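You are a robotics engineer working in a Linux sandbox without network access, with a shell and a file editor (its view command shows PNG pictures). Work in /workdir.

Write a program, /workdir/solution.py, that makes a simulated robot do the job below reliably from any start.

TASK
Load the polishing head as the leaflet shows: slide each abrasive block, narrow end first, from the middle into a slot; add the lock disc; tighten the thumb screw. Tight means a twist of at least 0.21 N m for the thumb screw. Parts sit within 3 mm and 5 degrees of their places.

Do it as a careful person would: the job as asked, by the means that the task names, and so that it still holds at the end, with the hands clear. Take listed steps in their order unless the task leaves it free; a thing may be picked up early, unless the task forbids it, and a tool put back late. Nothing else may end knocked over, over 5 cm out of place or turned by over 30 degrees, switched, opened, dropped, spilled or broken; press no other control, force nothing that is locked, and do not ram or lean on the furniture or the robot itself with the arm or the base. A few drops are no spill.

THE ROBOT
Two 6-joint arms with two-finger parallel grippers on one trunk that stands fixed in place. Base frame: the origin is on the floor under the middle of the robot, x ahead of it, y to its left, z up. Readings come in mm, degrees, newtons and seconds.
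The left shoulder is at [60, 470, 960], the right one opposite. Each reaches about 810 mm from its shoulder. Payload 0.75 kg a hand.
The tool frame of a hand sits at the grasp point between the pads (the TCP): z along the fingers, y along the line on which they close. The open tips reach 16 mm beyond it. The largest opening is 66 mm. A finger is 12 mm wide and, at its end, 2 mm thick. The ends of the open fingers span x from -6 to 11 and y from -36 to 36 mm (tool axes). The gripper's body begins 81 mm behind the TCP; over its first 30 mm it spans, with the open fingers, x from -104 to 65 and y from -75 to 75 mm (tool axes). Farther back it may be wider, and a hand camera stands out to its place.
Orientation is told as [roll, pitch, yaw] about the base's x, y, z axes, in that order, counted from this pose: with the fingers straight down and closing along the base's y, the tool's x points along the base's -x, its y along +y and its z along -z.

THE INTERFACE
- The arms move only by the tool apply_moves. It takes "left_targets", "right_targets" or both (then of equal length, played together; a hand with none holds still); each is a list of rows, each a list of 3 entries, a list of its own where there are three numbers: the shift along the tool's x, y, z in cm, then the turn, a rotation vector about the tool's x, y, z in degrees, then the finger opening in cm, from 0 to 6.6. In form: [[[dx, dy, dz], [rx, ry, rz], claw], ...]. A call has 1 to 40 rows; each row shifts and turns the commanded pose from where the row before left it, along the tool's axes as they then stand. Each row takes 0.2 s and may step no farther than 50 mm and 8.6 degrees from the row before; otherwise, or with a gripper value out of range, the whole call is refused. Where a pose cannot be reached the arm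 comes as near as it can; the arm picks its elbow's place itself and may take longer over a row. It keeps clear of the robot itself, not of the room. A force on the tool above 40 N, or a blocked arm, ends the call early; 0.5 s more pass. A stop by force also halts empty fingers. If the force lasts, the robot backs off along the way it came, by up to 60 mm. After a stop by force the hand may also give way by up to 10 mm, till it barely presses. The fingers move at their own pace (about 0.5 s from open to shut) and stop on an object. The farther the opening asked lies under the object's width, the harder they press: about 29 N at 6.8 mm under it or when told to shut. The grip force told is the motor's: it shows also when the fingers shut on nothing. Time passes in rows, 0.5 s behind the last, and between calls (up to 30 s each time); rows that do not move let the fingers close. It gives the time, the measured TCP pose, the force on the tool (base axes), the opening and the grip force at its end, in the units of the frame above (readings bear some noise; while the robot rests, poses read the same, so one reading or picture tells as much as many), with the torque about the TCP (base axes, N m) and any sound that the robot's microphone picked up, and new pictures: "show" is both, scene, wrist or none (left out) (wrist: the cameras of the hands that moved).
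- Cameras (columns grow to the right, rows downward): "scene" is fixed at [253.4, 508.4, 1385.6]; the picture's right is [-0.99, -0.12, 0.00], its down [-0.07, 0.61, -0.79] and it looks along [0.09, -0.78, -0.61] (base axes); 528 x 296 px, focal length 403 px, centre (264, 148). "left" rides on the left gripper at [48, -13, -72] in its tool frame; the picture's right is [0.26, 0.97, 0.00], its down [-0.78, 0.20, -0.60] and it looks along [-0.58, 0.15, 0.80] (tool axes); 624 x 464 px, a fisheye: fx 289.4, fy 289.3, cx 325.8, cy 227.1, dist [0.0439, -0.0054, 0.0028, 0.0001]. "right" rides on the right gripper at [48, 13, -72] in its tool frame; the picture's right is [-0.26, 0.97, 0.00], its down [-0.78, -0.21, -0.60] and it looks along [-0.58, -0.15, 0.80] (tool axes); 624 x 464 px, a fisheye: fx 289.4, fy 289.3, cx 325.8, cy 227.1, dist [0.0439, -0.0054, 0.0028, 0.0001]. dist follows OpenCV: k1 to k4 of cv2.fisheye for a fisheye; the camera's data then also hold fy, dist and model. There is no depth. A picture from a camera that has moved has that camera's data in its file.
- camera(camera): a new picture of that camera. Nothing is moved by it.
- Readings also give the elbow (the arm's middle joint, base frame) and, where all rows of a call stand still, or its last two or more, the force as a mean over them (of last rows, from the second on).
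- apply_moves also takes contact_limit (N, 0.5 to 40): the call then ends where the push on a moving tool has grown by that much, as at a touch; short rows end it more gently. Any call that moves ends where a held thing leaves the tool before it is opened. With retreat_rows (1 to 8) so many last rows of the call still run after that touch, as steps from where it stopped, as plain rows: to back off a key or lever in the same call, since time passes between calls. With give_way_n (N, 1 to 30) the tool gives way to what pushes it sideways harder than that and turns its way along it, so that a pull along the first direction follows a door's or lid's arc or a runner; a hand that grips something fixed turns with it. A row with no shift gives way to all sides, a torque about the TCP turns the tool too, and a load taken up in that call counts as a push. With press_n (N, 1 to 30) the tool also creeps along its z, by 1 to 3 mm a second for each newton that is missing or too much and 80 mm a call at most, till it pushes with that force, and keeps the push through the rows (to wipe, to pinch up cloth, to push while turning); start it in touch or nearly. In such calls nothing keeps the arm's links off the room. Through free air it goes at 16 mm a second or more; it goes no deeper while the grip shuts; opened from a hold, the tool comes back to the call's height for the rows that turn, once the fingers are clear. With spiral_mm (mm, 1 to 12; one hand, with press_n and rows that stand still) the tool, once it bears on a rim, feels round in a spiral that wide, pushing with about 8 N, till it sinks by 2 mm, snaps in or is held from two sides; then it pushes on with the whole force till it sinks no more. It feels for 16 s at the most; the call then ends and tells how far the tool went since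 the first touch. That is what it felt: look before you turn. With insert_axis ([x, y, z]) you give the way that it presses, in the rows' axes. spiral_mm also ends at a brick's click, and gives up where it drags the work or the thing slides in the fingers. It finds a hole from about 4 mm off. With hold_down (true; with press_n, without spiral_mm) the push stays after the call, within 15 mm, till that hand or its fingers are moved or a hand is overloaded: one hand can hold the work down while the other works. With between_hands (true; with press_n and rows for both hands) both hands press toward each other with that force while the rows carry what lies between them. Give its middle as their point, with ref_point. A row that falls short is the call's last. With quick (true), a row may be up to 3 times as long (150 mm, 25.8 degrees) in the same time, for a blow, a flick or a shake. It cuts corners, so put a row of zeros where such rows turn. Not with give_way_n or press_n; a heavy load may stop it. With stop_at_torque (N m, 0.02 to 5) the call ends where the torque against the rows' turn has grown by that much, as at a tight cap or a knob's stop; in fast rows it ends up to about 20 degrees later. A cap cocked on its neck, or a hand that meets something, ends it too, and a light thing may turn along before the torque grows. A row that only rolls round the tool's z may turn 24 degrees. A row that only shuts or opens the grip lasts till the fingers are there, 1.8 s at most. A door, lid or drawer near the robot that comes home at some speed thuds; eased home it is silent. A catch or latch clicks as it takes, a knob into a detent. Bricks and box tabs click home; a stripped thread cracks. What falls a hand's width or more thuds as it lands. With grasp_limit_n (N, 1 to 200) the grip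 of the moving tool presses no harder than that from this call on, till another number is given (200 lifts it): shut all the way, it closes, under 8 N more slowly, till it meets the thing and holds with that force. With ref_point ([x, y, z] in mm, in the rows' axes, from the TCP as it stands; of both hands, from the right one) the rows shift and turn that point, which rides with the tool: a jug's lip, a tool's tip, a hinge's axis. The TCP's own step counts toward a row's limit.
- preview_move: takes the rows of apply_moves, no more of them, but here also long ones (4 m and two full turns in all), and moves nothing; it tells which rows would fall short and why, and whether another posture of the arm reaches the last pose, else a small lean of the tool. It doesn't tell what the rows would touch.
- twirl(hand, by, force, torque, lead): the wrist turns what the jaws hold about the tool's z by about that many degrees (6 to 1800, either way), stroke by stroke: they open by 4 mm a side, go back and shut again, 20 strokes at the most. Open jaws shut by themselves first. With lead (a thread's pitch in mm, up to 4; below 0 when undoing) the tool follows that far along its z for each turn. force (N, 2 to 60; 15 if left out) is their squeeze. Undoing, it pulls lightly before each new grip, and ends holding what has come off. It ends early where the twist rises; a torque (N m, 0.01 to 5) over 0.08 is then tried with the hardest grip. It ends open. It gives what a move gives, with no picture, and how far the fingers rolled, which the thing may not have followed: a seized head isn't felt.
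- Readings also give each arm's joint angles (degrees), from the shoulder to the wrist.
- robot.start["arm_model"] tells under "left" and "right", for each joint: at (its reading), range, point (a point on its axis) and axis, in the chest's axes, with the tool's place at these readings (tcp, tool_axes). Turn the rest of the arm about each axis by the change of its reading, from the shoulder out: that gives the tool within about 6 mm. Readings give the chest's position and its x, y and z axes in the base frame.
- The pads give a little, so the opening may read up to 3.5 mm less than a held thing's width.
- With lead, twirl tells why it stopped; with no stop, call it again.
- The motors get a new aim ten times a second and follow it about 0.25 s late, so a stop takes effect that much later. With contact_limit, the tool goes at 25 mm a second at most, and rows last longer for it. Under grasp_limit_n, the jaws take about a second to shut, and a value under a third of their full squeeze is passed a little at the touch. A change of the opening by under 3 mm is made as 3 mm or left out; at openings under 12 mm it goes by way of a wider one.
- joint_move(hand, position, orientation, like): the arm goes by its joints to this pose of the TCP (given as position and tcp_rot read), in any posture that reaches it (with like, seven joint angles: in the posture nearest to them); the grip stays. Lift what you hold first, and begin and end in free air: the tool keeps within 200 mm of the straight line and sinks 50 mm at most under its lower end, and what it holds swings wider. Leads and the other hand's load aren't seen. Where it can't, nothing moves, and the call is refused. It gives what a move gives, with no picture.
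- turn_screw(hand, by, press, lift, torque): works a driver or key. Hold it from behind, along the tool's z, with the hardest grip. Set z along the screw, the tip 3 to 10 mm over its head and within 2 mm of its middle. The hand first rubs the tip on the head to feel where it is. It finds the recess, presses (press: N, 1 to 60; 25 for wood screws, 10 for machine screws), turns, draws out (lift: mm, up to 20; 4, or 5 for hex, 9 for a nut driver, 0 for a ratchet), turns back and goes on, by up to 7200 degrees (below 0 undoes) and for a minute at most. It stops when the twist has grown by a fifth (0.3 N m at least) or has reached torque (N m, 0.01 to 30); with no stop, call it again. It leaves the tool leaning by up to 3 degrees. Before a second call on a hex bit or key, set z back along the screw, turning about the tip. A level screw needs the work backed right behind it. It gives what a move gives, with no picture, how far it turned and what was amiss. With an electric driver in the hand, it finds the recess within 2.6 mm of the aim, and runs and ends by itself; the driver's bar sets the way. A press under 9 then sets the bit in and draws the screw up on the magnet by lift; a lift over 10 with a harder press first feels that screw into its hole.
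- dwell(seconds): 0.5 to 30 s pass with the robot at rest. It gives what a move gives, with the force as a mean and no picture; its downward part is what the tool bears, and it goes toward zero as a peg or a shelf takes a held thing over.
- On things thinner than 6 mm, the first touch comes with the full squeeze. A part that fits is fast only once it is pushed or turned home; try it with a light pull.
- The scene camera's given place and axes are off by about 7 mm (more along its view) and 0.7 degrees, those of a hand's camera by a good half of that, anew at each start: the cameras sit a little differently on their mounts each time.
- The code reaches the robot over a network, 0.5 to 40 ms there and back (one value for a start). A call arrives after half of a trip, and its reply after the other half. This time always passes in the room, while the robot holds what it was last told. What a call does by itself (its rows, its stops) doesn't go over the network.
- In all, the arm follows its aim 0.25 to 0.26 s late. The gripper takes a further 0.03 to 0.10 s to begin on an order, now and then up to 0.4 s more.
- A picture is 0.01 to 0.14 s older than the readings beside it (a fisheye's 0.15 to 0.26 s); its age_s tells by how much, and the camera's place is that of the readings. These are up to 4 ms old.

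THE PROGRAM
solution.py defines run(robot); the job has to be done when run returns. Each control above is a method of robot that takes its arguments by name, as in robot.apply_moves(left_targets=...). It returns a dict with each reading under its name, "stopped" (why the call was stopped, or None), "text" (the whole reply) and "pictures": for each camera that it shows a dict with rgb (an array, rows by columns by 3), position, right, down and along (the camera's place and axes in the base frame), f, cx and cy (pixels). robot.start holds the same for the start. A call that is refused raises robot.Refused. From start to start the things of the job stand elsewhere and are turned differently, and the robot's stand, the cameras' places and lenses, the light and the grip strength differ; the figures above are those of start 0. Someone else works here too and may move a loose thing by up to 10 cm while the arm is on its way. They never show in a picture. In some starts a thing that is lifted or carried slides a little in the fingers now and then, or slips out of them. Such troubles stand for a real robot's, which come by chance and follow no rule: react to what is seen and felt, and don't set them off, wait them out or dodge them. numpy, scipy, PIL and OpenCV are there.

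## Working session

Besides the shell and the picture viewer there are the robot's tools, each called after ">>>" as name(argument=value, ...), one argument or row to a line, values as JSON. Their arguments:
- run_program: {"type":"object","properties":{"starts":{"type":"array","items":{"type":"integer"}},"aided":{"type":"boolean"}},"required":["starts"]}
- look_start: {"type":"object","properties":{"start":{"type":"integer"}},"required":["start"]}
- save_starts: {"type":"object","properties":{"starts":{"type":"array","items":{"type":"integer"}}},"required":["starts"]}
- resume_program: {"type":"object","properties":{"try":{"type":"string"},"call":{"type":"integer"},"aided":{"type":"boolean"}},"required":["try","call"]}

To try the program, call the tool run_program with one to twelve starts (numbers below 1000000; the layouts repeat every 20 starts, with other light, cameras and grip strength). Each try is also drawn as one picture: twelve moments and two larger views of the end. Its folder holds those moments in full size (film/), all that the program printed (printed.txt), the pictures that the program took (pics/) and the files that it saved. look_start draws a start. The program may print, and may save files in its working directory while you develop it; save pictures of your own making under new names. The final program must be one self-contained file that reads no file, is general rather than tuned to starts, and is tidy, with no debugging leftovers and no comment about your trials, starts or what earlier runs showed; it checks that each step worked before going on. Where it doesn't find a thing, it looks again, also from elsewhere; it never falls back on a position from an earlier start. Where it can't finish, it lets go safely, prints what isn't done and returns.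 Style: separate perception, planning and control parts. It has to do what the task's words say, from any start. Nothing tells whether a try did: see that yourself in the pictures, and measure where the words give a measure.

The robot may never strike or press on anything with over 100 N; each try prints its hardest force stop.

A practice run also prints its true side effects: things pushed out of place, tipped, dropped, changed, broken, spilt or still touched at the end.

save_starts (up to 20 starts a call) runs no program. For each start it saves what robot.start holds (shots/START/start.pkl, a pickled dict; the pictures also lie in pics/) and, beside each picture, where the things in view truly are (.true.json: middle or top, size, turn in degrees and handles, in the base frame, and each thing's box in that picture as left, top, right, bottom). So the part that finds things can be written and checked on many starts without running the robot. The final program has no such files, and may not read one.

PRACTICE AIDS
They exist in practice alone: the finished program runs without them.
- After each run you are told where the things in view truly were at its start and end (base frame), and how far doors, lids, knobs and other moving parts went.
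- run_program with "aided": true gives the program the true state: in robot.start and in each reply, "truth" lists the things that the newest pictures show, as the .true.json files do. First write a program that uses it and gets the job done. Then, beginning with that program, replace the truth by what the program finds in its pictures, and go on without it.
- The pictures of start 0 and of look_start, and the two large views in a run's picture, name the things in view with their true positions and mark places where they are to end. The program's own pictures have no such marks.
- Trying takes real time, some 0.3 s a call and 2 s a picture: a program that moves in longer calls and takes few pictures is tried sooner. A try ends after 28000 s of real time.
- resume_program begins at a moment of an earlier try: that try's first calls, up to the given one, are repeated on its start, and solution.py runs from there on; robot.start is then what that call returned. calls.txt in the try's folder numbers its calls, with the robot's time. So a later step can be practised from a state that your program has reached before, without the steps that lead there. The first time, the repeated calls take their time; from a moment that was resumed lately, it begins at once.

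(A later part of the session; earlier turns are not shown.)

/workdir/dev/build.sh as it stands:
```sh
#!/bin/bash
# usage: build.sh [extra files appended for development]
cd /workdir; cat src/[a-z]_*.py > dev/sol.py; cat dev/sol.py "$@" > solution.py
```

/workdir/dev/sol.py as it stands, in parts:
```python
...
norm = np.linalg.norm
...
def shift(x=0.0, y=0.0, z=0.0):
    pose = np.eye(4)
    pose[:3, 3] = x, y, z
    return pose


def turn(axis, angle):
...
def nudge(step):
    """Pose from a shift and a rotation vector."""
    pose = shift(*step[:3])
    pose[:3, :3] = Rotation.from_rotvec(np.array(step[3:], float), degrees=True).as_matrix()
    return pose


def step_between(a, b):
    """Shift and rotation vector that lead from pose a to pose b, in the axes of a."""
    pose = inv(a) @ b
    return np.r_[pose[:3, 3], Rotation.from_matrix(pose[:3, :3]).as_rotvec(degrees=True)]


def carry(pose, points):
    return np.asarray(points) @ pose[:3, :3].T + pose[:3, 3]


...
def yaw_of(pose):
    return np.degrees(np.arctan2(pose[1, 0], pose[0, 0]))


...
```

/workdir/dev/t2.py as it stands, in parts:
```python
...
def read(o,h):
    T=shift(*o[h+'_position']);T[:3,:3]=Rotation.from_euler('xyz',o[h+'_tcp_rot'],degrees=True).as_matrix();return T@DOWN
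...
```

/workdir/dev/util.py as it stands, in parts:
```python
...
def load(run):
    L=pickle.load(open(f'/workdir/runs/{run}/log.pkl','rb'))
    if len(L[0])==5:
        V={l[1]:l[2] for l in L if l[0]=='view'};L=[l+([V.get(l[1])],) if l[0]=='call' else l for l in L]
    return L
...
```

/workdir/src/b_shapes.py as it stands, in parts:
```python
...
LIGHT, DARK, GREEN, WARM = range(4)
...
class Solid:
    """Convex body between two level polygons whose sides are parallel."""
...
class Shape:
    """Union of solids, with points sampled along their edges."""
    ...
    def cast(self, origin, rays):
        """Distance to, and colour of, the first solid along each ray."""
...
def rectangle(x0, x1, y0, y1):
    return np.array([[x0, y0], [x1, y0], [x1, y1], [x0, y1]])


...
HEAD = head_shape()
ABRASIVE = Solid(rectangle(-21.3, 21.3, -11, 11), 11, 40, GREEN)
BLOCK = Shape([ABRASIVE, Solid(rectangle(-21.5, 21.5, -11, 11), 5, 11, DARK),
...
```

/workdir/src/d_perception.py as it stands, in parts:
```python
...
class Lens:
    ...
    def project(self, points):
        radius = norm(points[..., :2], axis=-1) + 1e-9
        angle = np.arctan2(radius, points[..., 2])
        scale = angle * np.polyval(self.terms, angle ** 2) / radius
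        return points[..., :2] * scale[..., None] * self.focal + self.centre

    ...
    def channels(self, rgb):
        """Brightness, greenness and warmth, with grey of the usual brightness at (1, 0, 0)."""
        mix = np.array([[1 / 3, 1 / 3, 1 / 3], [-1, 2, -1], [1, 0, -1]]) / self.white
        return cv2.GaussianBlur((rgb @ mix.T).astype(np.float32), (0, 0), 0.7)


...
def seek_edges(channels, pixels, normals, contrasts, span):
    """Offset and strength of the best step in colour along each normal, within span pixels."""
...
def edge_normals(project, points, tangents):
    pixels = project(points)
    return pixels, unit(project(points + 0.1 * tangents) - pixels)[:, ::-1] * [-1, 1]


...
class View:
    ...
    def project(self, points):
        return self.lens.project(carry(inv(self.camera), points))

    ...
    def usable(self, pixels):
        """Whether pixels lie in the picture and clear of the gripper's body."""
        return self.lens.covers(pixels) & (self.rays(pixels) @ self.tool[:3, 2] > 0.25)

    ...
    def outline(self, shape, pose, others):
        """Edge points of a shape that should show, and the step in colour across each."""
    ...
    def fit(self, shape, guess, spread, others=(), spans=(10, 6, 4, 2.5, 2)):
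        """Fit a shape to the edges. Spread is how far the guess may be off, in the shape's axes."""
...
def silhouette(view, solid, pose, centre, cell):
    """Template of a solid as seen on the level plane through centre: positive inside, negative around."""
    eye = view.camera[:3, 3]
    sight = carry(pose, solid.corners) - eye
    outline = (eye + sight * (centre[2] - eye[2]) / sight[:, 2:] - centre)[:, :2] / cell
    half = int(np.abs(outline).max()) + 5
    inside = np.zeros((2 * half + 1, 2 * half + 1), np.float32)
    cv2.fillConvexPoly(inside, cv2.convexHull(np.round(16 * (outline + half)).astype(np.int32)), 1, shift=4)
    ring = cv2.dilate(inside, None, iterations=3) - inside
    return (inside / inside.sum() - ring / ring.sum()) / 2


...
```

View /workdir/pics/m.png

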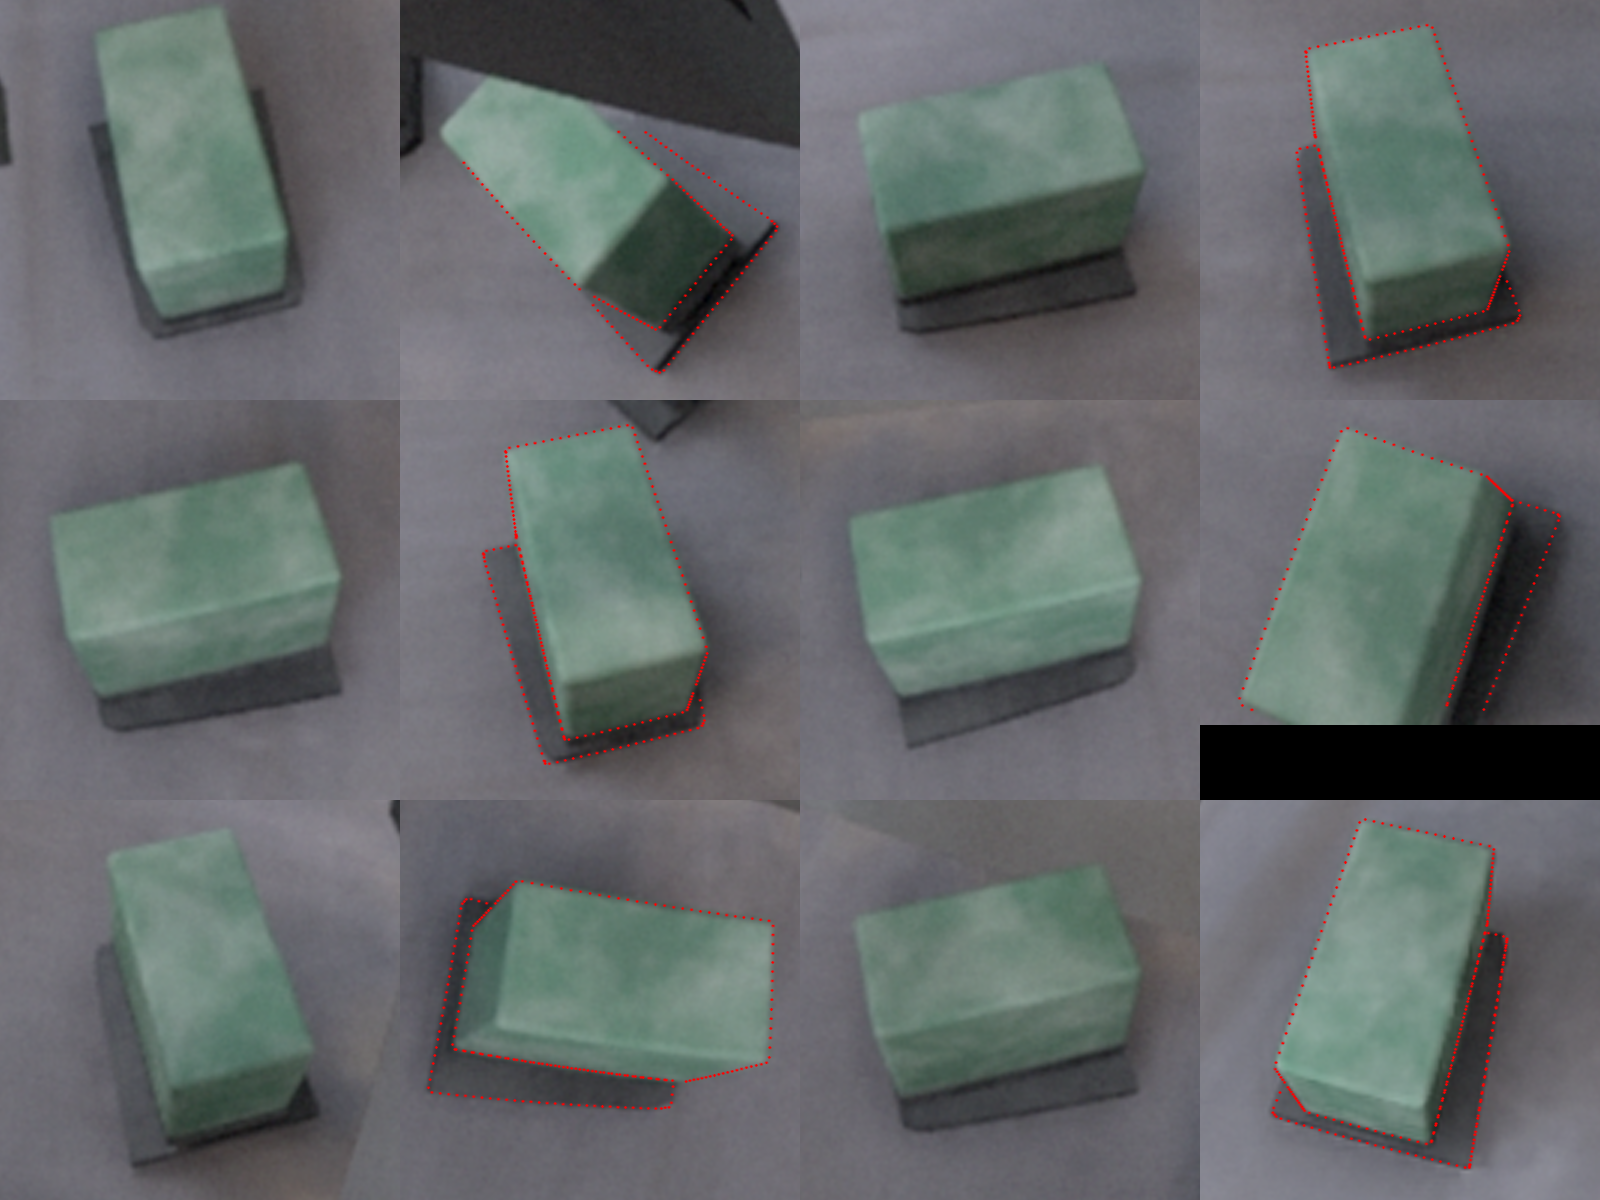

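```bash
cd /workdir/dev; cat > t11.py <<'E'
from util import *
K=pickle.load(open('t9.pkl','rb'));K=[k for k in K if norm(k[2][:3,3]-k[0].camera[:3,3])<230]
def make(p):
    L,W,zb,ft,fl,wr,wn,ch=p
    return Shape([Solid(rectangle(-L,L,-W,W),zb,40,GREEN),Solid(rectangle(-L-.05,L+.05,-W,W),ft,zb,DARK),
      Solid([[-fl,-wr],[fl-ch,-wn],[fl,-wn+ch*.7],[fl,wn-ch*.7],[fl-ch,wn],[-fl,wr]],0,ft,DARK)],1.5)
lev=pickle.load(open('t4.pkl','rb'))[2][2,3]-44+0.3
def score(p):
    S=make(p);F=[v.fit(S,shift(*pose[:2,3],lev)@turn('z',yaw_of(pose)),(8,8,1.,.4,.4,15),spans=(3,2)) for v,_,pose,n in K]
    return np.mean([f.score for f in F]),np.mean([f.pose[2,3]-lev for f in F])
p=np.array([21.1,10.9,11,5,22,18,15,2.]);best=score(p);print(len(K),best)
for st in(1,.5,.5):
    for i,d in enumerate([.3,.2,1.5,1.5,.5,.5,.6,1]):
        for sg in(1,-1):
            q=p.copy();q[i]+=sg*st*d;s=score(q)
            if s[0]>best[0]: p,best=q,s;break
    print(p,best)
E
OMP_NUM_THREADS=1 python3 t11.py
```

```text
24 (np.float64(0.6554529794761078), np.float64(-0.8633559947734094))
[20.8 10.7 11.   5.  22.  18.  15.   2. ] (np.float64(0.6966425167351763), np.float64(-0.14687809388353892))
[20.95 10.7  11.    5.   22.   17.75 15.    2.  ] (np.float64(0.7080898671190136), np.float64(-0.31520521591563977))
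[20.95 10.7  11.    5.   22.   17.75 15.    2.  ] (np.float64(0.7080898671190136), np.float64(-0.31520521591563977))
```

```bash
cd /workdir; python3 - <<'E'
p='src/b_shapes.py';s=open(p).read()
a=s.index('ABRASIVE =');b=s.index('DISC =')
s=s[:a]+'''FOOT = [[-22, -17.8], [20, -15], [22, -13.6], [22, 13.6], [20, 15], [-22, 17.8]]
BLOCK = Shape([Solid(rectangle(-21, 21, -10.7, 10.7), 11, 40, GREEN),
               Solid(rectangle(-21, 21, -10.7, 10.7), 5, 11, DARK), Solid(FOOT, 0, 5, DARK)], 1.5)
'''+s[b:]
open(p,'w').write(s)
p='src/d_perception.py';s=open(p).read()
s=s.replace("return (inside / inside.sum() - ring / ring.sum()) / 2","return 0.7 * inside / inside.sum() - 0.3 * ring / ring.sum()")
open(p,'w').write(s)
E
dev/build.sh; cd dev; cat > t12.py <<'E'
from util import *
K=pickle.load(open('t9.pkl','rb'));out=[]
for v,p,pose,n in K:
    sp=(8,8,1.5,.4,.4,15)
    a=v.fit(BLOCK,pose,sp,spans=(3,2));b=v.fit(BLOCK,pose@turn('z',180),sp,spans=(3,2))
    mid=a.pose@nudge(step_between(a.pose,b.pose@turn('z',180))/2)
    u=v.project(carry(mid,BLOCK.points));lo,hi=u.min(0)-4,u.max(0)+4
    px=np.mgrid[lo[0]:hi[0]:.7,lo[1]:hi[1]:.7].reshape(2,-1).T;px=px[v.usable(px)]
    A=v.cast([(BLOCK,mid)],px)[1];B=v.cast([(BLOCK,mid@turn('z',180))],px)[1]
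    g=lambda m:np.log(v.channels[px[m,1].round().astype(int),px[m,0].round().astype(int),0]+.05)
    x,y=g((A==DARK)&(B==LIGHT)),g((A==LIGHT)&(B==DARK))
    # tight edge score at the fixed middle pose
    def es(P):
        i,c=v.outline(BLOCK,P,());m=(np.abs(c[:,0])>.9);i,c=i[m],c[m]
        pix,nn=edge_normals(lambda q:v.project(carry(P,q)),BLOCK.points[i],BLOCK.tangents[i]);o,s=seek_edges(v.channels,pix,nn,c,3)
        return np.mean(s*np.exp(-.5*o**2)) if len(i) else 0
    out.append((norm(pose[:3,3]-v.camera[:3,3]),n,a.score,a.score-b.score,es(a.pose)-es(b.pose),y.mean()-x.mean() if min(len(x),len(y)) else 0,len(x),len(y)))
for o in sorted(out): print(np.array(o))
E
OMP_NUM_THREADS=1 python3 t12.py 2>&1 | head -70
```

```text
[166.79  79.     0.58   0.04   0.13  -0.15 253.   118.  ]
[167.62 108.     0.7    0.12   0.46  -0.11 353.   222.  ]
[169.36 120.     0.86   0.18   0.61   0.55 241.   245.  ]
[170.1   55.     0.56   0.19   0.44   0.55 354.   482.  ]
[170.15 116.     0.57   0.11   0.33   0.47 501.   339.  ]
[170.94 112.     0.75   0.13   0.66   0.26 241.   220.  ]
[172.31  71.     0.64   0.12   0.5   -0.13 202.   387.  ]
[172.34 112.     0.93   0.14   0.46   0.54  10.   272.  ]
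[172.58  63.     0.64   0.08   0.42   0.84 375.   201.  ]
[173.12  83.     0.79   0.14   0.5    0.39 346.   244.  ]
[173.44  67.     0.79   0.13   0.68   0.5  228.   218.  ]
[173.5   75.     0.88   0.23   0.64   0.31 228.   226.  ]
[174.    59.     0.73   0.15   0.63   0.65 226.   206.  ]
[174.55  79.     0.69   0.13   0.44   0.64 346.   192.  ]
[175.24  83.     0.8    0.12   0.61   0.38 216.   206.  ]
[184.28  59.     0.62   0.13   0.33   0.4  466.   163.  ]
[192.41 120.     0.77   0.11   0.45   0.64 212.   217.  ]
[195.81 124.     0.8    0.09   0.48   0.61 210.   178.  ]
[202.15 120.     0.75   0.1    0.31   0.     0.   241.  ]
[202.95 108.     0.89   0.14   0.48   0.76  53.   225.  ]
[207.28  71.     0.68   0.13   0.39   0.64 223.   184.  ]
[214.01  71.     0.72   0.11   0.43   0.64 181.   136.  ]
[216.89  59.     0.77   0.15   0.4    0.55 138.   131.  ]
[217.36 116.     0.74   0.07   0.44   0.55 132.   190.  ]
[231.93  63.     0.75   0.14   0.39   0.36 121.   147.  ]
[237.83 124.     0.73   0.07   0.37  -0.06 103.   145.  ]
[243.07  55.     0.81   0.11   0.31   0.61  93.    93.  ]
[255.96   9.     0.8    0.15   0.33   0.43  92.   126.  ]
[257.65  67.     0.78   0.13   0.26   0.3   71.    67.  ]
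[263.86 108.     0.78   0.23   0.43   0.37  94.   182.  ]
[274.99  52.     0.62   0.1    0.37   0.35  89.    84.  ]
[277.67 101.     0.72   0.08   0.43   0.29  92.    91.  ]
[281.95 101.     0.61   0.13   0.42   0.47 117.   138.  ]
[282.14  67.     0.22   0.03  -0.     0.08  75.   126.  ]
[283.58  13.     0.74   0.12   0.38   0.94 104.   134.  ]
[283.63  48.     0.6    0.17   0.39   0.53 168.   151.  ]
[291.93  50.     0.67   0.18   0.45   0.38 116.    79.  ]
[293.58  52.     0.66   0.07   0.3    0.3  125.    74.  ]
[295.19  50.     0.82   0.15   0.51   0.11  84.   113.  ]
[305.28   7.     0.82   0.06   0.19   0.     0.    19.  ]
[309.73 103.     0.87   0.08   0.4    0.43  81.   121.  ]
[316.34  43.     0.77   0.12   0.4    0.61  79.    56.  ]
[316.41  59.     0.24   0.01   0.02   0.12  66.    95.  ]
[323.5  101.     0.95   0.19   0.36   0.45  56.    56.  ]
[327.1   11.     0.88   0.12   0.42   0.31   8.    59.  ]
[327.75  50.     0.78   0.11   0.35   0.56  80.    64.  ]
[336.85  48.     0.69   0.17   0.43   0.65  58.    57.  ]
[339.4   52.     0.63   0.05   0.3    0.35  55.    84.  ]
[341.87  91.     0.95   0.06   0.2    0.62   1.    58.  ]
[351.74  89.     0.87   0.09   0.27   0.24  63.    15.  ]
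[352.68   3.     0.8    0.13   0.48   0.22  63.    60.  ]
[355.66  55.     0.81   0.07   0.23   0.18  27.    30.  ]
[364.07   3.     0.82   0.14   0.5    0.33  51.    57.  ]
[366.04 108.     0.81   0.03  -0.01   0.27  31.    34.  ]
[370.52  43.     0.73   0.06   0.22   0.54  32.    24.  ]
[371.31  93.     0.91   0.06   0.21   0.    42.     0.  ]
[372.79  93.     0.89   0.12   0.29   0.48  41.    54.  ]
[374.3   95.     0.96   0.14   0.32   0.52  55.    77.  ]
[382.44   7.     0.76   0.11   0.35   0.54  86.    42.  ]
[411.95 101.     0.9    0.06   0.29   0.3   28.    27.  ]
[414.54  43.     0.73   0.11   0.42   0.    30.    53.  ]
[421.32  99.     0.87   0.05   0.16   0.23  30.    29.  ]
[441.83 101.     0.82   0.09   0.23   0.36  25.    28.  ]
[447.21  13.     0.71   0.09   0.29  -0.1   34.    52.  ]
[452.86   7.     0.48   0.05   0.16   0.04  32.    25.  ]
```

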